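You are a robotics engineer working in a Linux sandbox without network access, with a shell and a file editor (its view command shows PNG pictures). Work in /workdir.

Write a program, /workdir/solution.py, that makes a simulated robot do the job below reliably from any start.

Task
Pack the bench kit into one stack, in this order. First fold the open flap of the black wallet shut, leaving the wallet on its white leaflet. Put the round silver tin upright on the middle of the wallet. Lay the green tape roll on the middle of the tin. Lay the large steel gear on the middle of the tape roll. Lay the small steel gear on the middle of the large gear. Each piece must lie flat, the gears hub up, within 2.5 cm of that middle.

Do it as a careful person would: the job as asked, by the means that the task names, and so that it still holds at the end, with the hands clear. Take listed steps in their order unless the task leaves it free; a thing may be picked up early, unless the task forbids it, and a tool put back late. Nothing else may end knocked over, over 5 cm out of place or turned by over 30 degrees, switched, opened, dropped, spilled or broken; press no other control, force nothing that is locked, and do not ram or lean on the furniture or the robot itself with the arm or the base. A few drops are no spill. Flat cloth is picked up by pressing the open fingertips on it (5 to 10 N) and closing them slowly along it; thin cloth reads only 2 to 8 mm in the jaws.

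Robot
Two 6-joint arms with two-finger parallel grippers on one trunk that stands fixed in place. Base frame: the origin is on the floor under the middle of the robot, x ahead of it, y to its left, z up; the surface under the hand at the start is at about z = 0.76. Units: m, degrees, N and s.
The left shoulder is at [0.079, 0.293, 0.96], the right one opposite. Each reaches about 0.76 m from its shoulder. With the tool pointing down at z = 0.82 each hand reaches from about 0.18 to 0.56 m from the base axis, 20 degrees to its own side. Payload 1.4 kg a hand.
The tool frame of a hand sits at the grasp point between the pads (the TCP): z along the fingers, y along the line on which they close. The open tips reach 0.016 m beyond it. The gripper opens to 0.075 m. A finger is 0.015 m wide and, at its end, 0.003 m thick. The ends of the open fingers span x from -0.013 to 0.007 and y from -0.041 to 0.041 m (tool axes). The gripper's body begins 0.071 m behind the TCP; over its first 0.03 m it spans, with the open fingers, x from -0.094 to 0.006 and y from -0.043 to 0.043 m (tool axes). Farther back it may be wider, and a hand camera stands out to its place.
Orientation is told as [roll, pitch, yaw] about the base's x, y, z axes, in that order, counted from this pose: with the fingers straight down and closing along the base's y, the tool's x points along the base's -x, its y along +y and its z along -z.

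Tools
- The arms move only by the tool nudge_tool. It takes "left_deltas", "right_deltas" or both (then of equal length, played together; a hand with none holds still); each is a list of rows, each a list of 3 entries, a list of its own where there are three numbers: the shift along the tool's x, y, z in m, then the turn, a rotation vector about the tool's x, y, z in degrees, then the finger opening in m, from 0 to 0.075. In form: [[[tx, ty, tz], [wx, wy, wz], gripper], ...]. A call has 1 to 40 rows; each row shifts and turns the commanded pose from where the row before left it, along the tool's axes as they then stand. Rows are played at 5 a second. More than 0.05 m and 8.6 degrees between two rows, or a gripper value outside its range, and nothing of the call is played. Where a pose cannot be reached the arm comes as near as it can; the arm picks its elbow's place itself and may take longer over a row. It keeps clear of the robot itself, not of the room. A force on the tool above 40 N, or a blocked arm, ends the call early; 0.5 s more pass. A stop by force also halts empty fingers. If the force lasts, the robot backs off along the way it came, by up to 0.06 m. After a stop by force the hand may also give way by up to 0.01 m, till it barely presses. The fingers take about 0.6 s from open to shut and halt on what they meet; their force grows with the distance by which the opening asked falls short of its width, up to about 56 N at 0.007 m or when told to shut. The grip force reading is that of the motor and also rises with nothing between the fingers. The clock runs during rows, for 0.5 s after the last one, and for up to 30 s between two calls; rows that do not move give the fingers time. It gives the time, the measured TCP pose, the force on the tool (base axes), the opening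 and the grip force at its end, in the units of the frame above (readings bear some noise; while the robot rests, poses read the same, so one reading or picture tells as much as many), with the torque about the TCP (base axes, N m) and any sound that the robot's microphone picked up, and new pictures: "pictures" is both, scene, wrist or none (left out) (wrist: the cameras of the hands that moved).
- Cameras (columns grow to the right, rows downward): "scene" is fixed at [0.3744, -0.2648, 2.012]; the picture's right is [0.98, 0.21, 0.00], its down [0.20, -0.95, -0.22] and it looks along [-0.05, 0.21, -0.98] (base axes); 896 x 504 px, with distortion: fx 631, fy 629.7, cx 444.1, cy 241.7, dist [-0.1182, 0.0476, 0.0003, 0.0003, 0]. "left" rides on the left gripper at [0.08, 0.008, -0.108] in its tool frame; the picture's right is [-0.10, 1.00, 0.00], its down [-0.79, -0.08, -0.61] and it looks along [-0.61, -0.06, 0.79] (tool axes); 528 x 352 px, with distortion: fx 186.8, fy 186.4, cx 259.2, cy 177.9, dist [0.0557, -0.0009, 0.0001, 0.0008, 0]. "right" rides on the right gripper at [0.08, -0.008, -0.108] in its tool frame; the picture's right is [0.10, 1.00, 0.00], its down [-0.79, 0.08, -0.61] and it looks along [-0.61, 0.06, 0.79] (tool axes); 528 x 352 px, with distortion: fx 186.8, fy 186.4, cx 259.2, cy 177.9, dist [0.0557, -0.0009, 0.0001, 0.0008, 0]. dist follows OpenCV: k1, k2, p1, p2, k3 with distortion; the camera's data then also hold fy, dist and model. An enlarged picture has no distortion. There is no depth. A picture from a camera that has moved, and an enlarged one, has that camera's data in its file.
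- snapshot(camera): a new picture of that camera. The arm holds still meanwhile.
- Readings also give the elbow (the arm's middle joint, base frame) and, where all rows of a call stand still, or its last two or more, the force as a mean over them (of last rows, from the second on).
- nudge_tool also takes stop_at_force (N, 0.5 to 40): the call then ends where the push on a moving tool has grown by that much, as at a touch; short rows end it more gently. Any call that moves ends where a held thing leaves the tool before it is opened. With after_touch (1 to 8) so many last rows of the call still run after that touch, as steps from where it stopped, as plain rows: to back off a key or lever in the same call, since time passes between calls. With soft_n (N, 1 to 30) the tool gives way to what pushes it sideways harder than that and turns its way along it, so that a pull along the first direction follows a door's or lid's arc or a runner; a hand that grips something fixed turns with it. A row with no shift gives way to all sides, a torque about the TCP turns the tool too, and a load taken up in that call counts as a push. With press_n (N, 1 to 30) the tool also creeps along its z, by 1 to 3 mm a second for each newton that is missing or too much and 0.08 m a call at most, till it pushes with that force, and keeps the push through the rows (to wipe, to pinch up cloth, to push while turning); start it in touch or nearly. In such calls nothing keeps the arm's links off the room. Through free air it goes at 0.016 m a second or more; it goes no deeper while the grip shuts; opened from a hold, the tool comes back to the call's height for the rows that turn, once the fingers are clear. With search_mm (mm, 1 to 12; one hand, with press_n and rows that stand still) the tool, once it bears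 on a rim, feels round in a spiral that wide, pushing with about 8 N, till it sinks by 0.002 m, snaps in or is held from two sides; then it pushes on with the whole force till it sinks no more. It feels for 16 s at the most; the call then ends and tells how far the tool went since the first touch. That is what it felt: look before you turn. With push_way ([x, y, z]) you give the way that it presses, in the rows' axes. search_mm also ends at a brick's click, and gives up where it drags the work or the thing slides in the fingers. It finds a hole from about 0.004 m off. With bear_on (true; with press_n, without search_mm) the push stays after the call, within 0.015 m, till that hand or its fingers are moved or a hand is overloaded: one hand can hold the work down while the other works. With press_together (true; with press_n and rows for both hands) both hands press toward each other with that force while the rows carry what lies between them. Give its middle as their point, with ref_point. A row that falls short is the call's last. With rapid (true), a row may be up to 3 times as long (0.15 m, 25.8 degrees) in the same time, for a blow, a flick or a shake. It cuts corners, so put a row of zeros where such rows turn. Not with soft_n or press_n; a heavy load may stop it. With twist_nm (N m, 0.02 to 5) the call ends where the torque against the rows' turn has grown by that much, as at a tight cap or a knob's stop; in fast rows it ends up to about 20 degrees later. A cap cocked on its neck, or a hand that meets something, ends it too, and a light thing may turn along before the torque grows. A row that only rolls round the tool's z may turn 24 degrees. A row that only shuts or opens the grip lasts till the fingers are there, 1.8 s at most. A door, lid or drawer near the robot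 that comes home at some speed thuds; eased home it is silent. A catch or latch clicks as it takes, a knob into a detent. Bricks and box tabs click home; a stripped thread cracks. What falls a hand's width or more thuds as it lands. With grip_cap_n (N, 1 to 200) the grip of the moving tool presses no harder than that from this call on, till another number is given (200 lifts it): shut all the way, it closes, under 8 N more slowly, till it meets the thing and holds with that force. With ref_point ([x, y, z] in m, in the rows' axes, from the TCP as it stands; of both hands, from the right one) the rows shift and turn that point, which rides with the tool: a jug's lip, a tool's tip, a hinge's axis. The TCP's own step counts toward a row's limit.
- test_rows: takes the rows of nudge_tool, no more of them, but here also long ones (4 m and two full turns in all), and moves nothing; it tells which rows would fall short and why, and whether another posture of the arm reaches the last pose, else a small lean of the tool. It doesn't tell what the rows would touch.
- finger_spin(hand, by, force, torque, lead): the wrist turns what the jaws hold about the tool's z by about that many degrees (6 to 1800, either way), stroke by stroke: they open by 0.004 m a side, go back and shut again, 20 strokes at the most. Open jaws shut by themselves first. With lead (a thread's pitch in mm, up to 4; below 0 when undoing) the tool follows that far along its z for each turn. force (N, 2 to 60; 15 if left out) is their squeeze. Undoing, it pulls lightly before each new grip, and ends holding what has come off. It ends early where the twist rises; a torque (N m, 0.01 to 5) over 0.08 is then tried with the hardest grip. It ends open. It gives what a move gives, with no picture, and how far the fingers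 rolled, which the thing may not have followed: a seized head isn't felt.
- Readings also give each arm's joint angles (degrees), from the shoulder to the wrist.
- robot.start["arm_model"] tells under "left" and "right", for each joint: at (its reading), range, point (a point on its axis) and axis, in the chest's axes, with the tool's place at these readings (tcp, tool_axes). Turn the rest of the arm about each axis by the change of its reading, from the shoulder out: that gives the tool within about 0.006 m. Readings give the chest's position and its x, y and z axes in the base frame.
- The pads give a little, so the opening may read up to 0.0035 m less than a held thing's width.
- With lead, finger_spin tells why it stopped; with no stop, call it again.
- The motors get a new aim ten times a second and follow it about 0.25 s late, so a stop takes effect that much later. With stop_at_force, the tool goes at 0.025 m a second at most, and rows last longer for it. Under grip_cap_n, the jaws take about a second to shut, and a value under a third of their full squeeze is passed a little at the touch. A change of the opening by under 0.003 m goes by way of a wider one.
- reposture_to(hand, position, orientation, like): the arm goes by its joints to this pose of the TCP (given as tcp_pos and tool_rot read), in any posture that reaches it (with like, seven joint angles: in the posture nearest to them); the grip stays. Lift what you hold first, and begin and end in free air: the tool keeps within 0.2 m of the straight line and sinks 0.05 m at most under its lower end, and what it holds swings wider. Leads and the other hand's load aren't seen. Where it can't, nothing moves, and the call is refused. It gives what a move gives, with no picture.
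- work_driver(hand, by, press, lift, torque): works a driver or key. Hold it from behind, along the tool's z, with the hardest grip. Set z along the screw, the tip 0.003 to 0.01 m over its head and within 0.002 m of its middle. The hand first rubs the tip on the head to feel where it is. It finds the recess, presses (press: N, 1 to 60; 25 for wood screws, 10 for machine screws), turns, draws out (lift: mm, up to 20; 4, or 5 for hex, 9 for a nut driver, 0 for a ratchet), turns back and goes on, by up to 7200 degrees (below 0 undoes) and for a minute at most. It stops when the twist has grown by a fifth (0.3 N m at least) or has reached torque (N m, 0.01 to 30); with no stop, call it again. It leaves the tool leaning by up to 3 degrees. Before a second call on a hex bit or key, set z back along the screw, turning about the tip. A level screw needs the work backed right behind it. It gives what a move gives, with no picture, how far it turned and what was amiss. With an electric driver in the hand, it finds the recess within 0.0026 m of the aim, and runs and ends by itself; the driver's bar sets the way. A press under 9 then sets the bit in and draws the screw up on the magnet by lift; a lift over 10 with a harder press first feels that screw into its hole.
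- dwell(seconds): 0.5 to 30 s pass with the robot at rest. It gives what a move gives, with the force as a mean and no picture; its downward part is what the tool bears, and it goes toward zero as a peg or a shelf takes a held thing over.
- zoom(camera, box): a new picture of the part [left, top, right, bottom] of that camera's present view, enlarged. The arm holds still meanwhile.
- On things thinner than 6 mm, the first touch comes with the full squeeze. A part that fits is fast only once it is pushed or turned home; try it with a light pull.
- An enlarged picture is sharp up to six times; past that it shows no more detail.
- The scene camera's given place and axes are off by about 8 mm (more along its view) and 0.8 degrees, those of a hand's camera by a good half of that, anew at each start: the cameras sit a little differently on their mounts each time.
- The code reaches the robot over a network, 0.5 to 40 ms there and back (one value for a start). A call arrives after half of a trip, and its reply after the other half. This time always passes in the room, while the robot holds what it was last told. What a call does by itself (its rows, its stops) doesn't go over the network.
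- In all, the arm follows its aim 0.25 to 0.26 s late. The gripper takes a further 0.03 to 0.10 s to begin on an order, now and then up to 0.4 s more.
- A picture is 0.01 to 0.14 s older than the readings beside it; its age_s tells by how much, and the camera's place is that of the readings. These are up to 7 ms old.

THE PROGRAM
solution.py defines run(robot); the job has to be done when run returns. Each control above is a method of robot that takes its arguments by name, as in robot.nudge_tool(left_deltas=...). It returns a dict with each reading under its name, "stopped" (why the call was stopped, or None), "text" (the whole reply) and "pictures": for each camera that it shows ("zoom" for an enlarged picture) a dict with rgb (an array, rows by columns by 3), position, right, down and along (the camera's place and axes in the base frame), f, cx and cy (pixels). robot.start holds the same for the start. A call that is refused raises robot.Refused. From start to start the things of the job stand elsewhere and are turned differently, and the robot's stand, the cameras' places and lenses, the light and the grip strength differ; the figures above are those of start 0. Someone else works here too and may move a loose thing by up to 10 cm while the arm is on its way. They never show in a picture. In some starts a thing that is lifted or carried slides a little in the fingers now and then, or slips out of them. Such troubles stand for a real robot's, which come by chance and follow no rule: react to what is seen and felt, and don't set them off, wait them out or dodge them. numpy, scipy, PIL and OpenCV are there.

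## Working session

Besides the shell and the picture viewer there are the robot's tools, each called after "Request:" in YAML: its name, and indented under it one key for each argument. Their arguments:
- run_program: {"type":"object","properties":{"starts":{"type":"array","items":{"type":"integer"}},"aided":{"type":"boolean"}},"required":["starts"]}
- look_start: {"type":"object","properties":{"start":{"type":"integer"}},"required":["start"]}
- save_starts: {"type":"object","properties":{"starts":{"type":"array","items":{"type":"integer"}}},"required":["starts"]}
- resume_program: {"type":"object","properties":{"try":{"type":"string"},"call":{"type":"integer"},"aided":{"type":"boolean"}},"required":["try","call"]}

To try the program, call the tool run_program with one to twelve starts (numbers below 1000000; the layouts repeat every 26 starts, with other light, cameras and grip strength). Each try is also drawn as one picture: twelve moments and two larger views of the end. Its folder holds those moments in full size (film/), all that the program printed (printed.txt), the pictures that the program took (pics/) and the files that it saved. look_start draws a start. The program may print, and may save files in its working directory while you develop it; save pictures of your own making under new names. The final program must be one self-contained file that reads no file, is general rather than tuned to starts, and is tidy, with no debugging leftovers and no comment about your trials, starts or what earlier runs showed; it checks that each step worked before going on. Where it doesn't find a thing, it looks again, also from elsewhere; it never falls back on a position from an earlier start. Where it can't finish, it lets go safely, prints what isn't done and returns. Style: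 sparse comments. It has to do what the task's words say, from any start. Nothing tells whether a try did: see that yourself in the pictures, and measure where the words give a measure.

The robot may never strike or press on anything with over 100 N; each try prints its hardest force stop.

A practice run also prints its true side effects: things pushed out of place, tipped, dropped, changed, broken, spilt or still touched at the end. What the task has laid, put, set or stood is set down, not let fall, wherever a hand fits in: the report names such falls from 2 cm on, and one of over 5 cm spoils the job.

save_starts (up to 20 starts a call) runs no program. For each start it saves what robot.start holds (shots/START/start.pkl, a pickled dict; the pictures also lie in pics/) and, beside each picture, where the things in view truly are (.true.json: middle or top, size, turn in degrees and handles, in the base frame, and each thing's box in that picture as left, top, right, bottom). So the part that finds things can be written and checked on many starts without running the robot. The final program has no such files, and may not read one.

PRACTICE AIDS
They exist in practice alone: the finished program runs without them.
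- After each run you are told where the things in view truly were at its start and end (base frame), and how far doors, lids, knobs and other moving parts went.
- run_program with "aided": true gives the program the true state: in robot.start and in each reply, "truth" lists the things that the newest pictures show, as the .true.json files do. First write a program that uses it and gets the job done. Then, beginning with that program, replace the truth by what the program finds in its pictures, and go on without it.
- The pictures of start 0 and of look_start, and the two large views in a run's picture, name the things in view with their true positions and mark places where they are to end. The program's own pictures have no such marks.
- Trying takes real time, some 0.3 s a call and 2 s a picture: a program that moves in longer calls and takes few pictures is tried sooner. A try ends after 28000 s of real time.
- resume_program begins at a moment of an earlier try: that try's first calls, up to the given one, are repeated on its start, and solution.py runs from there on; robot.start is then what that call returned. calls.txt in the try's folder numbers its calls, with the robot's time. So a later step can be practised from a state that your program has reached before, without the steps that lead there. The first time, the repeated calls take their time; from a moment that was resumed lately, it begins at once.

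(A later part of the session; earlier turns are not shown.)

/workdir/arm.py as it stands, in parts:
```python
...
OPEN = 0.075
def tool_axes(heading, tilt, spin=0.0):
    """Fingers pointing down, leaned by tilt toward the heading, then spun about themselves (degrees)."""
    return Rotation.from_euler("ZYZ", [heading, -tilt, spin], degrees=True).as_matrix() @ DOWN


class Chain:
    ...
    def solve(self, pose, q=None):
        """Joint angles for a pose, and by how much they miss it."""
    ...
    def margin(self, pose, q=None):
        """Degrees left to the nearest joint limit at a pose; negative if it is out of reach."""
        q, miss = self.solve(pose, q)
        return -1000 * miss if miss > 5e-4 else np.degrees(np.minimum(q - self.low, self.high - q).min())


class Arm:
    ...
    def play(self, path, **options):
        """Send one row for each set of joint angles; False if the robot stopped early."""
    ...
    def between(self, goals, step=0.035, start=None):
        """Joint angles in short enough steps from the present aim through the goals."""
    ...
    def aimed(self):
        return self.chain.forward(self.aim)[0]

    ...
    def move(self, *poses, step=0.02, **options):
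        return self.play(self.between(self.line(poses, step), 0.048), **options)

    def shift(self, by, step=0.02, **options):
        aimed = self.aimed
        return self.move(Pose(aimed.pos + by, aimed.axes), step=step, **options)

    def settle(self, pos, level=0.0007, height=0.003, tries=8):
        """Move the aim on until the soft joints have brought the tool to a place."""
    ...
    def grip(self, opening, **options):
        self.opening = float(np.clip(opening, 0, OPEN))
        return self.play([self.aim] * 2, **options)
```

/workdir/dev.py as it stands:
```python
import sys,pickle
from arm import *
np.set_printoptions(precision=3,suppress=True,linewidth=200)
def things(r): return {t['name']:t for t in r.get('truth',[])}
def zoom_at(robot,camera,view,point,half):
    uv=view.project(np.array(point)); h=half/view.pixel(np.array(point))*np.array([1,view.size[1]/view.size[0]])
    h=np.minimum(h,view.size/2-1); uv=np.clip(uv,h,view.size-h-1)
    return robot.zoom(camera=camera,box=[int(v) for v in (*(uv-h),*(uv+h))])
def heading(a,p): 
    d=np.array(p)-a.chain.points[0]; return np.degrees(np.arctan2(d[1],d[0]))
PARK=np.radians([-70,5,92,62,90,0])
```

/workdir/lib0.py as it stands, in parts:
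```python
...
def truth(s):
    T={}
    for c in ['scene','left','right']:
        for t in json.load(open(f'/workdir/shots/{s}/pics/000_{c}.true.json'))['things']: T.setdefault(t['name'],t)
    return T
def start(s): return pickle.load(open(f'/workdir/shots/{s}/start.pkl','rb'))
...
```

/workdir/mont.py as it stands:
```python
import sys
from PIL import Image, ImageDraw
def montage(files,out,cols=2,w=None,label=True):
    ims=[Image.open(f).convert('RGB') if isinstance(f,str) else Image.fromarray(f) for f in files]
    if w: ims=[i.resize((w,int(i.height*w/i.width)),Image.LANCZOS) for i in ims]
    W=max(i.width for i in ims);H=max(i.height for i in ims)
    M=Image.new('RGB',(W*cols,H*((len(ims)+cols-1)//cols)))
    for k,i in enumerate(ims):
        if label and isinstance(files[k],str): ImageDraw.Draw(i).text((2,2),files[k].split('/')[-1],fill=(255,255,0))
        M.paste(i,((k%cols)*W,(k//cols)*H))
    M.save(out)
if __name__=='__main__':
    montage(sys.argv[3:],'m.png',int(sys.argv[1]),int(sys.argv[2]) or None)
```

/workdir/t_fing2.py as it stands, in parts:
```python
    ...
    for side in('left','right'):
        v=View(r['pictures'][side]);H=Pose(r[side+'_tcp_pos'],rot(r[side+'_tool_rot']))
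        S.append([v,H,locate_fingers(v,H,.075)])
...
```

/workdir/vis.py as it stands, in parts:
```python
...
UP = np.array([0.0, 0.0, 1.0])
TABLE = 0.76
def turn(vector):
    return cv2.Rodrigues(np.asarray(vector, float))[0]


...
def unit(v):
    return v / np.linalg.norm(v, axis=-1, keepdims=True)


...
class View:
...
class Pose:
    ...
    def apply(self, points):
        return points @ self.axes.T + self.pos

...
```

View /workdir/m.png

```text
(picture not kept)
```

```bash
cd /workdir
cat > fold.py <<'E'
from arm import *

FLAP = (0.108, 0.044, 0.0105)


def finger_points(side, width, length=0.087):
    points = []
    for back in np.arange(0, length + 1e-6, 0.004):
        thick = np.interp(back, [0, 0.025, 0.046], [0.0025, 0.0064, 0.0147])
        for x in np.linspace(0.007, -0.004 - 0.75 * back, 3 + int(back / 0.01)):
            points += [[x, side * (width / 2 + t), 0.016 - back] for t in (0, thick)]
    return np.array(points)


def box_points(low, high, step=0.017):
    grid = [np.linspace(a, b, 2 + int((b - a) / step)) for a, b in zip(low, high)]
    return np.stack(np.meshgrid(*grid), -1).reshape(-1, 3)


BODY = np.vstack([box_points([-0.094, -0.047, -0.17], [0.006, 0.047, -0.071], 0.03),
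                  box_points([0.07, -0.02, -0.135], [0.105, 0.02, -0.1], 0.04),
                  box_points([0.02, 0, -0.135], [0.07, 0, -0.13])])


def flap_frame(hinge, angle):
    """Frame of the flap: x from the hinge to its free edge, z out of its outer face."""
    return hinge @ Pose([0, 0, 0], turn([0, np.radians(angle), 0]) @ np.diag([-1, -1, 1]))


def flap_gap(points):
    """Distance of points, given in the flap's frame, from the flap."""
    half = np.array([FLAP[0] / 2, FLAP[1], FLAP[2] / 2])
    return np.linalg.norm(np.maximum(np.abs(points - half * [1, 0, 1]) - half, 0), axis=-1)


class Stroke:
    """One way to get a finger under the flap and carry it round the hinge."""

    def __init__(self, arm, hinge, angle, axes, across):
        self.arm, self.hinge, self.angle, self.axes, self.across = arm, hinge, angle, axes, across
        lower = -np.sign(axes[2, 1])
        flap = flap_frame(hinge, angle)
        finger = finger_points(lower, OPEN)
        tip = np.array([0.002, lower * OPEN / 2, 0.016])
        hand = Pose(flap.apply(np.array([FLAP[0] - 0.022, across, FLAP[2]])) - axes @ tip, axes)
        local = flap.local(hand.apply(finger))
        depth = np.where((local[:, 0] < FLAP[0]) & (np.abs(local[:, 1]) < FLAP[1]), FLAP[2] - local[:, 2], -1)
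        self.slant = depth.max()
        self.peg = finger[depth.argmax()]
        self.spot = local[depth.argmax()] * [1, 1, 0] + [0, 0, FLAP[2]]
        self.finger, self.rest = finger, np.vstack([finger_points(-lower, OPEN)[::3], BODY])

    def at(self, angle, out=0.0):
        spot = flap_frame(self.hinge, angle).apply(self.spot + [out, 0, 0])
        return Pose(spot - self.axes @ self.peg, self.axes)
E
cat > t_plan.py <<'E'
from fold import *
from lib0 import start,truth
import time,sys
np.set_printoptions(precision=3,suppress=True,linewidth=200)
class R: pass
def hinge_of(T):
    y=np.radians(T['wallet']['yaw']);return Pose(T['wallet flap']['pivot'],turn(y*UP)),T['wallet flap']['now']
def plan(arms,hinge,angle):
    C=[]
    for arm in arms:
        d=hinge.pos-arm.chain.points[0];h0=np.degrees(np.arctan2(d[1],d[0]))
        for dh in range(-80,81,10):
          for tilt in (55,62,69,76):
            for spin in (-90,90):
              for across in (-.022,0,.022):
                s=Stroke(arm,hinge,angle,tool_axes(h0+dh,tilt,spin),across);s.tag=(arm.side,dh,tilt,spin,across)
                p=s.at(angle)
                s.low=p.apply(s.finger)[:,2].min()-.008-TABLE;s.body=p.apply(s.rest)[:,2].min()-.008-TABLE
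                if s.slant>.022: continue
                s.gap=min(flap_gap(flap_frame(hinge,a).local(s.at(a).apply(s.rest))).min() for a in np.linspace(angle,40,6))
                if s.gap<.012: continue
                s.cost=s.slant*1000+abs(s.spot[1])*200+max(0,.032-s.low)*1500+max(0,.05-s.body)*500+abs(dh)*.04
                C.append(s)
    C.sort(key=lambda s:s.cost)
    for s in C:
        s.margin=min(s.arm.chain.margin(s.at(a)) for a in (angle,90,40))
        if s.margin>8: yield s
if __name__=='__main__':
  for n in range(26):
    r=R();r.start=start(n);T=truth(n);arms=[Arm(r,'left'),Arm(r,'right')];hinge,angle=hinge_of(T);t=time.time()
    s=next(plan(arms,hinge,angle),None)
    if s is None: print(n,'none');continue
    print(n,T['wallet']['yaw'],s.tag,'slant %.1f low %.0f body %.0f gap %.0f margin %.0f'%(s.slant*1e3,s.low*1e3,s.body*1e3,s.gap*1e3,s.margin),s.spot,s.peg,'%.1fs'%(time.time()-t))
E
python3 t_plan.py
```

```text
0 85.0 ('left', -20, 69, 90, 0) slant 1.8 low 32 body 57 gap 44 margin 38 [ 0.083 -0.003  0.011] [0.007 0.037 0.016] 0.8s
1 -82.0 ('right', 40, 69, -90, 0) slant 1.4 low 32 body 57 gap 47 margin 27 [0.084 0.004 0.011] [ 0.007 -0.037  0.016] 0.8s
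2 -59.0 ('right', 50, 69, -90, 0) slant 1.8 low 33 body 58 gap 45 margin 23 [0.083 0.004 0.011] [ 0.007 -0.037  0.016] 0.8s
3 -78.0 ('right', 40, 69, -90, 0) slant 1.7 low 33 body 57 gap 46 margin 31 [0.083 0.004 0.011] [ 0.007 -0.037  0.016] 0.7s
4 144.0 ('left', 10, 62, -90, 0) slant 0.1 low 34 body 69 gap 51 margin 31 [0.086 0.005 0.011] [ 0.007 -0.037  0.016] 0.8s
5 -23.0 ('right', 40, 76, -90, 0.022) slant 8.0 low 26 body 41 gap 41 margin 25 [0.082 0.041 0.011] [ 0.007 -0.037 -0.004] 1.1s
6 69.0 ('left', -60, 76, 90, -0.022) slant 4.5 low 29 body 44 gap 46 margin 12 [ 0.088 -0.042  0.011] [ 0.007  0.037 -0.004] 0.8s
7 62.0 ('left', -40, 76, 90, 0) slant 1.9 low 31 body 45 gap 42 margin 28 [ 0.083 -0.003  0.011] [0.007 0.037 0.016] 1.2s
8 -81.0 ('right', 30, 69, -90, 0) slant 2.0 low 34 body 58 gap 43 margin 33 [0.083 0.003 0.011] [ 0.007 -0.037  0.016] 0.7s
9 -71.0 ('right', 20, 69, -90, 0) slant 3.9 low 63 body 88 gap 39 margin 38 [0.083 0.002 0.011] [ 0.007 -0.037  0.016] 0.7s
10 -168.0 ('right', 0, 62, 90, 0) slant 0.8 low 33 body 68 gap 48 margin 27 [ 0.085 -0.005  0.011] [0.007 0.037 0.016] 0.8s
11 66.0 ('left', -50, 69, 90, 0) slant 1.7 low 33 body 58 gap 46 margin 23 [ 0.083 -0.004  0.011] [0.007 0.037 0.016] 0.7s
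12 -43.0 ('right', 50, 76, -90, 0) slant 2.1 low 32 body 47 gap 41 margin 18 [0.082 0.003 0.011] [ 0.007 -0.037  0.016] 0.8s
13 92.0 ('left', -20, 69, 90, 0) slant 1.5 low 32 body 57 gap 47 margin 38 [ 0.083 -0.004  0.011] [0.007 0.037 0.016] 0.8s
14 40.0 ('left', -40, 76, 90, -0.022) slant 2.4 low 31 body 46 gap 50 margin 28 [ 0.091 -0.042  0.011] [ 0.007  0.037 -0.004] 1.4s
15 76.0 ('left', -50, 69, 90, 0) slant 1.2 low 32 body 56 gap 48 margin 24 [ 0.084 -0.004  0.011] [0.007 0.037 0.016] 0.9s
16 -58.0 ('right', 50, 76, -90, 0) slant 1.7 low 32 body 47 gap 46 margin 19 [0.083 0.004 0.011] [ 0.007 -0.037  0.016] 0.9s
17 none
18 -89.0 ('right', 60, 69, -90, 0) slant 0.2 low 32 body 57 gap 51 margin 20 [0.086 0.005 0.011] [ 0.007 -0.037  0.016] 0.8s
19 13.0 ('left', -30, 76, 90, -0.022) slant 12.4 low 22 body 36 gap 36 margin 32 [ 0.076 -0.041  0.011] [ 0.007  0.037 -0.008] 1.7s
20 -23.0 ('right', 20, 76, -90, 0.022) slant 11.2 low 24 body 38 gap 37 margin 23 [0.078 0.042 0.011] [ 0.007 -0.037 -0.008] 1.9s
21 27.0 ('left', -20, 76, 90, -0.022) slant 9.9 low 26 body 40 gap 39 margin 22 [ 0.081 -0.044  0.011] [ 0.007  0.037 -0.008] 1.9s
22 -78.0 ('right', 30, 69, -90, 0) slant 1.8 low 33 body 58 gap 44 margin 34 [0.083 0.003 0.011] [ 0.007 -0.037  0.016] 0.8s
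23 11.0 ('left', -40, 76, 90, -0.022) slant 8.1 low 27 body 41 gap 41 margin 29 [ 0.082 -0.04   0.011] [ 0.007  0.037 -0.004] 1.2s
24 141.0 ('left', 0, 62, 90, 0) slant 0.3 low 35 body 69 gap 50 margin 30 [ 0.085 -0.005  0.011] [0.007 0.037 0.016] 1.0s
25 -107.0 ('right', 20, 69, -90, 0) slant 1.0 low 32 body 57 gap 49 margin 38 [0.084 0.005 0.011] [ 0.007 -0.037  0.016] 0.8s
```

```bash
cd /workdir && cat > solution.py <<'E'
import sys; sys.path.insert(0,'/workdir')
from dev import *
from t_plan import *
def run(robot):
    sys.stdout=open('log.txt','w')
    arms=[Arm(robot,'left'),Arm(robot,'right')]
    for b in arms: b.play(b.between([np.r_[b.aim[0],PARK[1:]],PARK]))
    r=robot.snapshot(camera='scene');T0=things(r);sv=View(r['pictures']['scene'])
    hinge,angle=hinge_of(T0);s=next(plan(arms,hinge,angle));a=s.arm;print(s.tag,s.spot)
    def rep(tag):
        r=robot.snapshot(camera='scene');T=things(r)
        if 'wallet' not in T or 'wallet flap' not in T: print(tag,'hidden');return
        W=T['wallet'];d=hinge.local(np.array(W['centre']))-hinge.local(np.array(T0['wallet']['centre']))
        print(tag,'flap',T['wallet flap']['now'],'moved',d[:2]*1e3,'turned',W['yaw']-T0['wallet']['yaw'],'lag',(a.pose.pos-a.aimed.pos)*1e3)
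    p=s.at(angle);p.pos[2]-=.008
    out=hinge.axes[:,0] if abs(s.spot[1])<.03 else hinge.axes[:,1]*-np.sign(s.spot[1])
    pre=Pose(p.pos+out*.04,p.axes);hi=Pose(pre.pos+[0,0,.12],p.axes)
    q=a.chain.solve(hi)[0];a.play(a.between([np.r_[q[0],PARK[1:]],q]))
    a.move(Pose(pre.pos+[0,0,.012],p.axes));a.settle(pre.pos,height=.002);a.shift(p.pos-pre.pos,.01);a.settle(p.pos,height=.002);rep('in')
    zoom_at(robot,'scene',sv,hinge.pos,.25)
    lag=(a.aimed.pos-a.pose.pos)*[1,1,0]
    path=[]
    for ang in np.arange(angle-4,20,-8):
        P=s.at(ang,np.interp(ang,[20,60,100,150],[-.01,-.004,.003,0]));path.append(Pose(P.pos+lag+UP*np.interp(ang,[70,100],[0,.01]),P.axes))
    a.move(*path,step=.04);rep('end')
    zoom_at(robot,'scene',sv,hinge.pos,.25)
    a.shift([0,0,.08]);a.play(a.between([PARK]));rep('up')
    zoom_at(robot,'scene',sv,hinge.pos,.25)
    sys.stdout.close(); sys.stdout=sys.__stdout__
E
cat > last.sh <<'E'
#!/bin/bash
# usage: last.sh N [glob] : logs of the last N runs, montage of glob
cd /workdir; F=""
for d in $(ls -d runs/*|tail -$1); do echo "== $d"; cat $d/log.txt; [ -n "$2" ] && F="$F $(ls $d/$2)"; done
[ -n "$2" ] && python3 mont.py ${3:-3} ${4:-500} $F
E
chmod +x last.sh
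```

```text
(no output)
```

Request:
run_program:
  starts: [0,6,10,23]
  aided: true

```text
start 0: the program ran to its end; ended at 36 s after 22 calls; force stops 0; side effects: none; picture: runs/014_start0/film.png
truly, at the start (base frame, m): wallet flap middle [0.555, 0.08, 0.791], turned to 149.8 degrees (shut 0.0, open 175.0); grease tin middle [0.43, 0.15, 0.773], turned -90.0 degrees; wallet middle [0.545, -0.023, 0.767], turned 85.0 degrees; insulating tape middle [0.321, -0.056, 0.769], turned 116.0 degrees; grease tin lid middle [0.43, 0.15, 0.784], turned -90.0 degrees; large spur gear middle [0.478, -0.168, 0.768], turned -59.0 degrees; small spur gear middle [0.28, 0.112, 0.768], turned -52.0 degrees; tester power key middle [0.564, -0.25, 0.814], slid to -0.0 (shut 0.0, open 0.002); tester run key middle [0.564, -0.281, 0.814], slid to -0.0 (shut 0.0, open 0.002); motor lead middle [0.567, 0.206, 0.766]; five-way motor plug middle [0.562, 0.234, 0.764], turned -13.0 degrees; tester speed dial middle [0.595, -0.26, 0.821], turned to 0.0 degrees (shut 0.0, open 120.0); pinion middle [0.593, 0.171, 0.79], turned to -0.0 degrees (shut 0.0, open 360.0); tester ohm key middle [0.564, -0.312, 0.814], slid to -0.0 (shut 0.0, open 0.002); parts leaflet middle [0.529, -0.025, 0.762], its own corners [[0.593, -0.113, 0.76], [0.596, -0.102, 0.761], [0.443, -0.077, 0.763], [0.439, -0.087, 0.76]], 52% lying open; hollow-ended pulley middle [0.588, 0.249, 0.79], turned to 0.0 degrees (shut 0.0, open 360.0)
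truly, at the end (base frame, m): wallet flap middle [0.548, -0.028, 0.821], turned to 62.6 degrees (shut 0.0, open 175.0); grease tin middle [0.43, 0.15, 0.773], turned -90.0 degrees; wallet middle [0.55, -0.061, 0.766], turned 93.0 degrees; insulating tape middle [0.321, -0.056, 0.769], turned 116.0 degrees; grease tin lid middle [0.43, 0.15, 0.784], turned -90.0 degrees; large spur gear middle [0.478, -0.168, 0.768], turned -59.0 degrees; small spur gear middle [0.28, 0.112, 0.768], turned -52.0 degrees; measuring jug middle [0.39, -0.53, 0.858], turned -90.0 degrees
truly, parts that move: wallet flap turns from 0 (shut) to 175 (open) degrees: 149.8 at the start, 59.8 to 149.8 on the way, 62.6 at the end; tester power key slides from 0 (shut) to 2 (open) mm: -0 at the start, -0 to -0 on the way, -0 at the end; tester run key slides from 0 (shut) to 2 (open) mm: -0 at the start, -0 to -0 on the way, -0 at the end; tester speed dial turns from 0 (shut) to 120 (open) degrees: 0 at the start, 0 to 0 on the way, 0 at the end; pinion turns from 0 (shut) to 360 (open) degrees: -0 at the start, -0 to -0 on the way, -0 at the end; tester ohm key slides from 0 (shut) to 2 (open) mm: -0 at the start, -0 to -0 on the way, -0 at the end; hollow-ended pulley turns from 0 (shut) to 360 (open) degrees: 0 at the start, 0 to 0 on the way, 0 at the end; tester direction knob turns from 0 (shut) to 60 (open) degrees: 0 at the start, 0 to 0 on the way, 0 at the end

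start 6: the program ran to its end; ended at 34 s after 27 calls; force stops 0; side effects: wallet was pushed out of place; booklet was pushed out of place; picture: runs/014_start6/film.png
truly, at the start (base frame, m): wallet flap middle [0.475, 0.541, 0.791], turned to 150.0 degrees (shut 0.0, open 175.0); grease tin middle [0.269, 0.481, 0.773], turned -45.0 degrees; wallet middle [0.437, 0.444, 0.767], turned 69.0 degrees; insulating tape middle [0.574, 0.136, 0.769], turned 38.0 degrees; grease tin lid middle [0.269, 0.481, 0.784], turned -45.0 degrees; large spur gear middle [0.488, 0.167, 0.768], turned 68.0 degrees; small spur gear middle [0.305, 0.249, 0.768], turned -149.0 degrees; five-way motor plug middle [0.302, 0.633, 0.764], turned 32.0 degrees; motor lead middle [0.326, 0.617, 0.766]; ferrite-lead round stepper motor middle [0.312, 0.664, 0.77], turned -46.0 degrees; brushed motor middle [0.215, 0.737, 0.779], turned 136.0 degrees; pinion middle [0.369, 0.611, 0.79], turned to -0.0 degrees (shut 0.0, open 360.0); brass-pinion round stepper motor middle [0.368, 0.612, 0.771], turned -101.0 degrees; motor lead middle [0.329, 0.69, 0.771]; phase wire middle [0.168, 0.776, 0.767]; motor lead middle [0.299, 0.741, 0.771]
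truly, at the end (base frame, m): wallet flap middle [0.436, 0.43, 0.824], turned to 100.5 degrees (shut 0.0, open 175.0); grease tin middle [0.269, 0.481, 0.773], turned -45.0 degrees; wallet middle [0.424, 0.363, 0.766], turned 80.0 degrees; insulating tape middle [0.574, 0.136, 0.769], turned 38.0 degrees; grease tin lid middle [0.269, 0.481, 0.784], turned -45.0 degrees; large spur gear middle [0.488, 0.167, 0.768], turned 68.0 degrees; small spur gear middle [0.305, 0.249, 0.768], turned -149.0 degrees; hollow-ended pulley middle [0.311, 0.663, 0.79], turned to 0.0 degrees (shut 0.0, open 360.0); brushed motor middle [0.215, 0.737, 0.779], turned 136.0 degrees; five-way motor plug middle [0.302, 0.633, 0.764], turned 32.0 degrees; ferrite-lead round stepper motor middle [0.312, 0.664, 0.77], turned -46.0 degrees; motor lead middle [0.326, 0.617, 0.766]; pinion middle [0.369, 0.611, 0.79], turned to -0.0 degrees (shut 0.0, open 360.0); motor lead middle [0.329, 0.69, 0.771]; phase wire middle [0.168, 0.776, 0.767]; motor lead middle [0.299, 0.741, 0.771]
truly, parts that move: wallet flap turns from 0 (shut) to 175 (open) degrees: 150 at the start, 96.4 to 150 on the way, 100.5 at the end; pinion turns from 0 (shut) to 360 (open) degrees: -0 at the start, -0 to -0 on the way, -0 at the end; switch lever turns from 0 (shut) to 8 (open) degrees: -0 at the start, -0 to -0 on the way, -0 at the end; end-stop lever turns from 0 (shut) to 8 (open) degrees: -0 at the start, -0 to -0 on the way, -0 at the end; pinion turns from 0 (shut) to 360 (open) degrees: -0 at the start, -0 to -0 on the way, -0 at the end; pinion turns from 0 (shut) to 360 (open) degrees: -4.5 at the start, -4.5 to -4.5 on the way, -4.5 at the end; brass gear turns from 0 (shut) to 360 (open) degrees: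 0 at the start, 0 to 0 on the way, 0 at the end; hollow-ended pulley turns from 0 (shut) to 360 (open) degrees: 0 at the start, 0 to 0 on the way, 0 at the end

start 10: the program ran to its end; ended at 37 s after 19 calls; force stops 0; side effects: jug tipped; spilled 2291 ml or g; jug was pushed out of place; jug was dropped, not set down; something was spilt; picture: runs/014_start10/film.png
truly, at the start (base frame, m): wallet flap middle [0.442, -0.062, 0.791], turned to 150.0 degrees (shut 0.0, open 175.0); grease tin middle [0.43, 0.15, 0.773], turned -90.0 degrees; wallet middle [0.543, -0.04, 0.767], turned -168.0 degrees; insulating tape middle [0.306, -0.289, 0.769], turned -149.0 degrees; grease tin lid middle [0.43, 0.15, 0.784], turned -90.0 degrees; large spur gear middle [0.445, -0.148, 0.768], turned 169.0 degrees; small spur gear middle [0.399, 0.063, 0.768], turned 25.0 degrees; tester power key middle [0.564, -0.25, 0.814], slid to -0.0 (shut 0.0, open 0.002); tester run key middle [0.564, -0.281, 0.814], slid to -0.0 (shut 0.0, open 0.002); tester ohm key middle [0.564, -0.312, 0.814], slid to -0.0 (shut 0.0, open 0.002); tester speed dial middle [0.595, -0.26, 0.821], turned to 0.0 degrees (shut 0.0, open 120.0); tester direction knob middle [0.595, -0.308, 0.821], turned to 0.0 degrees (shut 0.0, open 60.0); measuring jug middle [0.39, -0.53, 0.858], turned -90.0 degrees; stepper tester middle [0.6, -0.23, 0.786], turned -90.0 degrees; parts leaflet middle [0.549, -0.054, 0.762], its own corners [[0.615, 0.033, 0.76], [0.603, 0.033, 0.761], [0.626, -0.12, 0.765], [0.636, -0.122, 0.76]], 52% lying open; motor lead middle [0.567, 0.206, 0.766]
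truly, at the end (base frame, m): wallet flap middle [0.444, -0.06, 0.79], turned to 150.9 degrees (shut 0.0, open 175.0); grease tin middle [0.43, 0.15, 0.773], turned -90.0 degrees; wallet middle [0.547, -0.039, 0.768], turned -168.0 degrees; insulating tape middle [0.306, -0.289, 0.769], turned -149.0 degrees; grease tin lid middle [0.43, 0.15, 0.784], turned -90.0 degrees; large spur gear middle [0.445, -0.148, 0.768], turned 169.0 degrees; small spur gear middle [0.399, 0.063, 0.768], turned 25.0 degrees
truly, parts that move: wallet flap turns from 0 (shut) to 175 (open) degrees: 150 at the start, 150 to 150.9 on the way, 150.9 at the end; tester power key slides from 0 (shut) to 2 (open) mm: -0 at the start, -0 to -0 on the way, -0 at the end; tester run key slides from 0 (shut) to 2 (open) mm: -0 at the start, -0 to -0 on the way, -0 at the end; tester ohm key slides from 0 (shut) to 2 (open) mm: -0 at the start, -0 to -0 on the way, -0 at the end; tester speed dial turns from 0 (shut) to 120 (open) degrees: 0 at the start, 0 to 0 on the way, 0 at the end; tester direction knob turns from 0 (shut) to 60 (open) degrees: 0 at the start, 0 to 0 on the way, 0 at the end; pinion turns from 0 (shut) to 360 (open) degrees: -0 at the start, -0 to -0 on the way, -0 at the end

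start 23: the program ran to its end; ended at 49 s after 31 calls; force stops 0; side effects: can motor was pushed out of place; end block was pushed out of place; can motor was pushed out of place; wallet was pushed out of place; end block lead was pushed out of place; booklet was pushed out of place; picture: runs/014_start23/film.png
truly, at the start (base frame, m): wallet flap middle [0.615, 0.008, 0.792], turned to 149.7 degrees (shut 0.0, open 175.0); grease tin middle [0.48, 0.15, 0.773], turned -90.0 degrees; wallet middle [0.513, -0.012, 0.767], turned 11.0 degrees; insulating tape middle [0.402, -0.205, 0.769], turned 44.0 degrees; grease tin lid middle [0.48, 0.15, 0.784], turned -90.0 degrees; large spur gear middle [0.495, -0.247, 0.768], turned 105.0 degrees; small spur gear middle [0.354, 0.166, 0.768], turned 154.0 degrees; parts leaflet middle [0.507, 0.002, 0.762], its own corners [[0.44, -0.084, 0.76], [0.452, -0.084, 0.761], [0.432, 0.07, 0.763], [0.421, 0.071, 0.76]], 52% lying open; tester power key middle [0.614, -0.25, 0.814], slid to -0.0 (shut 0.0, open 0.002); tester run key middle [0.614, -0.281, 0.814], slid to -0.0 (shut 0.0, open 0.002); tester ohm key middle [0.614, -0.312, 0.814], slid to -0.0 (shut 0.0, open 0.002); tester speed dial middle [0.645, -0.26, 0.821], turned to 0.0 degrees (shut 0.0, open 120.0); tester direction knob middle [0.645, -0.308, 0.821], turned to 0.0 degrees (shut 0.0, open 60.0); stepper tester middle [0.65, -0.23, 0.786], turned -90.0 degrees; measuring jug middle [0.44, -0.53, 0.858], turned -90.0 degrees; motor lead middle [0.617, 0.206, 0.766]
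truly, at the end (base frame, m): wallet flap middle [0.513, 0.001, 0.803], turned to 140.6 degrees (shut 0.0, open 175.0); grease tin middle [0.468, 0.156, 0.773], turned -93.0 degrees; wallet middle [0.441, -0.065, 0.766], turned 42.0 degrees; insulating tape middle [0.402, -0.205, 0.769], turned 44.0 degrees; grease tin lid middle [0.468, 0.156, 0.784], turned -93.0 degrees; large spur gear middle [0.495, -0.247, 0.768], turned 105.0 degrees; small spur gear middle [0.354, 0.166, 0.768], turned 154.0 degrees; measuring jug middle [0.44, -0.53, 0.858], turned -90.0 degrees
truly, parts that move: wallet flap turns from 0 (shut) to 175 (open) degrees: 149.7 at the start, 138.4 to 149.7 on the way, 140.6 at the end; tester power key slides from 0 (shut) to 2 (open) mm: -0 at the start, -0 to -0 on the way, -0 at the end; tester run key slides from 0 (shut) to 2 (open) mm: -0 at the start, -0 to -0 on the way, -0 at the end; tester ohm key slides from 0 (shut) to 2 (open) mm: -0 at the start, -0 to -0 on the way, -0 at the end; tester speed dial turns from 0 (shut) to 120 (open) degrees: 0 at the start, 0 to 0 on the way, 0 at the end; tester direction knob turns from 0 (shut) to 60 (open) degrees: 0 at the start, 0 to 0 on the way, 0 at the end; pinion turns from 0 (shut) to 360 (open) degrees: -0 at the start, -0 to -0 on the way, -0 at the end; pinion turns from 0 (shut) to 360 (open) degrees: -0 at the start, -1.1 to -0 on the way, -1.1 at the end
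```

```bash
cd /workdir && ./last.sh 4 'pics/*zoom*.png'
```

```text
== runs/014_start0
('left', -20, 69, 90, 0) [ 0.083 -0.003  0.011]
in flap 149.8 moved [0. 0.] turned 0.0 lag [0.06  1.178 5.069]
end flap 59.8 moved [-37.42   -8.293] turned 8.0 lag [1.015 3.139 6.803]
up flap 62.6 moved [-37.42   -8.293] turned 8.0 lag [ 2.285  2.07  -5.126]
== runs/014_start10
('right', 0, 62, 90, 0) [ 0.085 -0.005  0.011]
in flap 150.5 moved [-4.121 -0.147] turned -1.0 lag [-2.542 -0.049  1.932]
end flap 150.9 moved [-4.121 -0.147] turned 0.0 lag [-3.558 -1.162  0.318]
up flap 150.9 moved [-4.121 -0.147] turned 0.0 lag [-0.198  0.934 -4.364]
== runs/014_start23
('left', -40, 76, 90, -0.022) [ 0.082 -0.04   0.011]
in flap 149.7 moved [0. 0.] turned 0.0 lag [ 0.001 -0.    -0.   ]
end flap 140.3 moved [-55.514 -34.033] turned 24.0 lag [  8.846   1.903 -15.181]
up flap 140.6 moved [-80.79  -38.288] turned 31.0 lag [ 3.79  -1.439 -1.517]
== runs/014_start6
('left', -60, 76, 90, -0.022) [ 0.088 -0.042  0.011]
in flap 149.1 moved [ 0.358 -0.934] turned 0.0 lag [1.029 0.392 6.655]
end flap 96.4 moved [-78.053 -17.108] turned 11.0 lag [1.667 2.129 5.473]
up flap 100.5 moved [-80.279 -16.891] turned 11.0 lag [ 2.281 -1.467 -8.256]
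```

View /workdir/m.png

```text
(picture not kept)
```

```bash
cd /workdir
cat runs/014_start10/calls.txt | cut -c1-150; grep -v "^$" runs/014_start23/calls.txt | cut -c1-150 | sed -n 5,30p; python3 - <<'E'
from lib0 import *
T=truth(23)
for n,t in T.items():
    if 'foot_top_z' in t and t['foot_top_z'][1]>.775: print(n,t['centre'],t.get('size'),t['foot_top_z'])
E
```

```text
1 5.8 s nudge_tool
2 10.1 s nudge_tool
3 10.1 s snapshot
4 18.5 s nudge_tool
5 20.3 s nudge_tool
6 21.4 s nudge_tool
7 22.2 s nudge_tool
8 23.7 s nudge_tool
9 24.4 s nudge_tool
10 25.2 s nudge_tool
11 25.2 s snapshot
12 25.2 s zoom
13 29.0 s nudge_tool
14 29.1 s snapshot
15 29.1 s zoom
16 30.5 s nudge_tool
17 36.8 s nudge_tool
18 36.8 s snapshot
19 36.9 s zoom
5 19.4 s nudge_tool
6 20.8 s nudge_tool
7 22.1 s nudge_tool
8 23.4 s nudge_tool
9 24.4 s nudge_tool
10 25.3 s nudge_tool
11 26.2 s nudge_tool
12 27.1 s nudge_tool
13 28.1 s nudge_tool
14 29.4 s nudge_tool
15 30.8 s nudge_tool
16 31.9 s nudge_tool
17 32.9 s nudge_tool
18 33.8 s nudge_tool
19 34.7 s nudge_tool
20 35.6 s nudge_tool
21 36.6 s nudge_tool
22 37.5 s nudge_tool
23 37.5 s snapshot
24 37.5 s zoom
25 41.7 s nudge_tool
26 41.7 s snapshot
27 41.7 s zoom
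28 43.1 s nudge_tool
29 48.9 s nudge_tool
30 48.9 s snapshot
grease tin [0.48, 0.15, 0.773] [0.069, 0.069, 0.026] [0.76, 0.786]
insulating tape [0.402, -0.205, 0.769] [0.062, 0.062, 0.019] [0.76, 0.779]
grease tin lid [0.48, 0.15, 0.784] [0.072, 0.072, 0.008] [0.78, 0.788]
large spur gear [0.495, -0.247, 0.768] [0.052, 0.052, 0.016] [0.76, 0.776]
small spur gear [0.354, 0.166, 0.768] [0.04, 0.04, 0.016] [0.76, 0.776]
stepper tester [0.65, -0.23, 0.786] [0.2, 0.11, 0.052] [0.76, 0.812]
measuring jug [0.44, -0.53, 0.858] [0.234, 0.162, 0.196] [0.76, 0.956]
```

View /workdir/runs/014_start10/film.png

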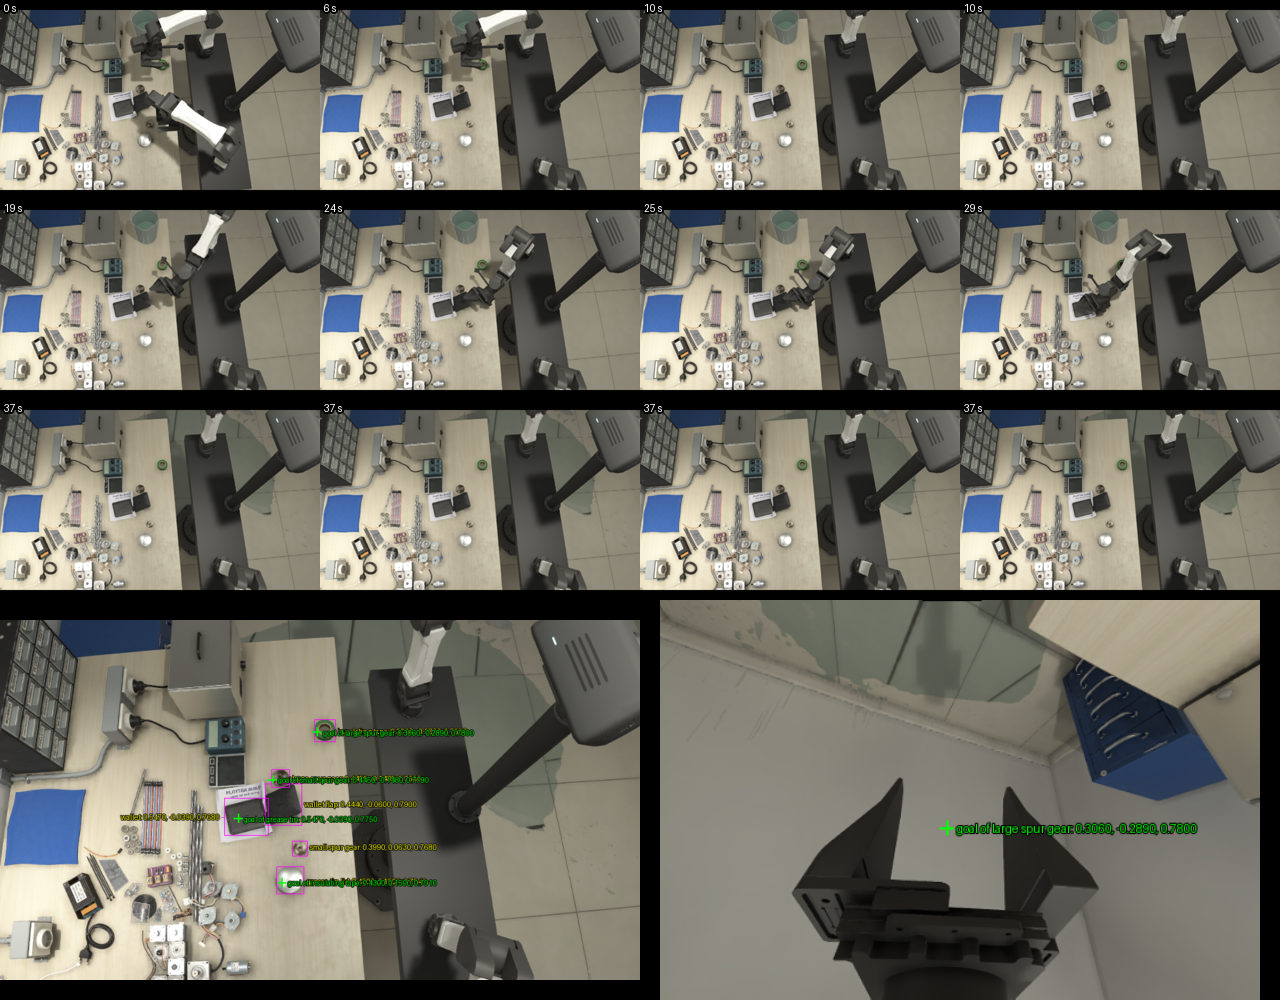

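```bash
cd /workdir && cat > solution.py <<'E'
import sys; sys.path.insert(0,'/workdir')
from dev import *
def run(robot):
    sys.stdout=open('log.txt','w')
    a=Arm(robot,'left'); b=Arm(robot,'right')
    b.play(b.between([PARK]))
    sv=View(robot.snapshot(camera='scene')['pictures']['scene']);D=[]
    p=np.array([.55,0,1.0])
    d=unit(p-sv.pos)
    for g in (OPEN,0):
      a.grip(g)
      for spin in (0,90):
        z=unit(np.cross(d,np.cross([.85,-.5,0],d)));x=d if spin==0 else np.cross(d,z);y=np.cross(z,x)
        P=Pose(p,np.c_[x,y,z]);q,m=a.chain.solve(P);print(m,np.degrees(q))
        a.play(a.between([q]));a.settle(p)
        D.append((a.pose.pos,a.pose.axes,zoom_at(robot,'scene',sv,p-z*.1,.22)['pictures']['zoom']))
    pickle.dump(D,open('data.pkl','wb'))
    sys.stdout.close(); sys.stdout=sys.__stdout__
E
```

```text
(no output)
```

Request:
run_program:
  starts: [6]
  aided: true

```text
start 6: the program ran to its end; ended at 39 s after 29 calls; force stops 0; side effects: none; picture: runs/015_start6/film.png
truly, at the start (base frame, m): wallet flap middle [0.475, 0.541, 0.791], turned to 150.0 degrees (shut 0.0, open 175.0); grease tin middle [0.269, 0.481, 0.773], turned -45.0 degrees; wallet middle [0.437, 0.444, 0.767], turned 69.0 degrees; insulating tape middle [0.574, 0.136, 0.769], turned 38.0 degrees; grease tin lid middle [0.269, 0.481, 0.784], turned -45.0 degrees; large spur gear middle [0.488, 0.167, 0.768], turned 68.0 degrees; small spur gear middle [0.305, 0.249, 0.768], turned -149.0 degrees; five-way motor plug middle [0.302, 0.633, 0.764], turned 32.0 degrees; motor lead middle [0.326, 0.617, 0.766]; ferrite-lead round stepper motor middle [0.312, 0.664, 0.77], turned -46.0 degrees; brushed motor middle [0.215, 0.737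, 0.779], turned 136.0 degrees; pinion middle [0.369, 0.611, 0.79], turned to -0.0 degrees (shut 0.0, open 360.0); brass-pinion round stepper motor middle [0.368, 0.612, 0.771], turned -101.0 degrees; motor lead middle [0.329, 0.69, 0.771]; phase wire middle [0.168, 0.776, 0.767]; motor lead middle [0.299, 0.741, 0.771]
truly, at the end (base frame, m): wallet flap middle [0.475, 0.541, 0.791], turned to 150.0 degrees (shut 0.0, open 175.0); grease tin middle [0.269, 0.481, 0.773], turned -45.0 degrees; wallet middle [0.437, 0.444, 0.767], turned 69.0 degrees; insulating tape middle [0.574, 0.136, 0.769], turned 38.0 degrees; grease tin lid middle [0.269, 0.481, 0.784], turned -45.0 degrees; large spur gear middle [0.488, 0.167, 0.768], turned 68.0 degrees; small spur gear middle [0.305, 0.249, 0.768], turned -149.0 degrees; measuring jug middle [0.721, -0.028, 0.858], turned -45.0 degrees; tester ohm key middle [0.69, 0.249, 0.814], slid to -0.0 (shut 0.0, open 0.002); tester run key middle [0.668, 0.271, 0.814], slid to -0.0 (shut 0.0, open 0.002); ultrasonic bath timer knob middle [0.827, 0.086, 0.792], turned to 0.0 degrees (shut 0.0, open 270.0); tester power key middle [0.646, 0.293, 0.814], slid to -0.0 (shut 0.0, open 0.002); tester direction knob middle [0.709, 0.274, 0.821], turned to 0.0 degrees (shut 0.0, open 60.0); bath lid middle [0.871, 0.178, 0.956], turned -45.0 degrees; tester speed dial middle [0.675, 0.308, 0.821], turned to 0.0 degrees (shut 0.0, open 120.0); stepper tester middle [0.658, 0.332, 0.786], turned -45.0 degrees
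truly, parts that move: wallet flap turns from 0 (shut) to 175 (open) degrees: 150 at the start, 150 to 150 on the way, 150 at the end; pinion turns from 0 (shut) to 360 (open) degrees: -0 at the start, -0 to -0 on the way, -0 at the end; tester ohm key slides from 0 (shut) to 2 (open) mm: -0 at the start, -0 to -0 on the way, -0 at the end; tester run key slides from 0 (shut) to 2 (open) mm: -0 at the start, -0 to -0 on the way, -0 at the end; ultrasonic bath timer knob turns from 0 (shut) to 270 (open) degrees: 0 at the start, 0 to 0 on the way, 0 at the end; tester power key slides from 0 (shut) to 2 (open) mm: -0 at the start, -0 to -0 on the way, -0 at the end; tester direction knob turns from 0 (shut) to 60 (open) degrees: 0 at the start, 0 to 0 on the way, 0 at the end; tester speed dial turns from 0 (shut) to 120 (open) degrees: 0 at the start, 0 to 0 on the way, 0 at the end
```

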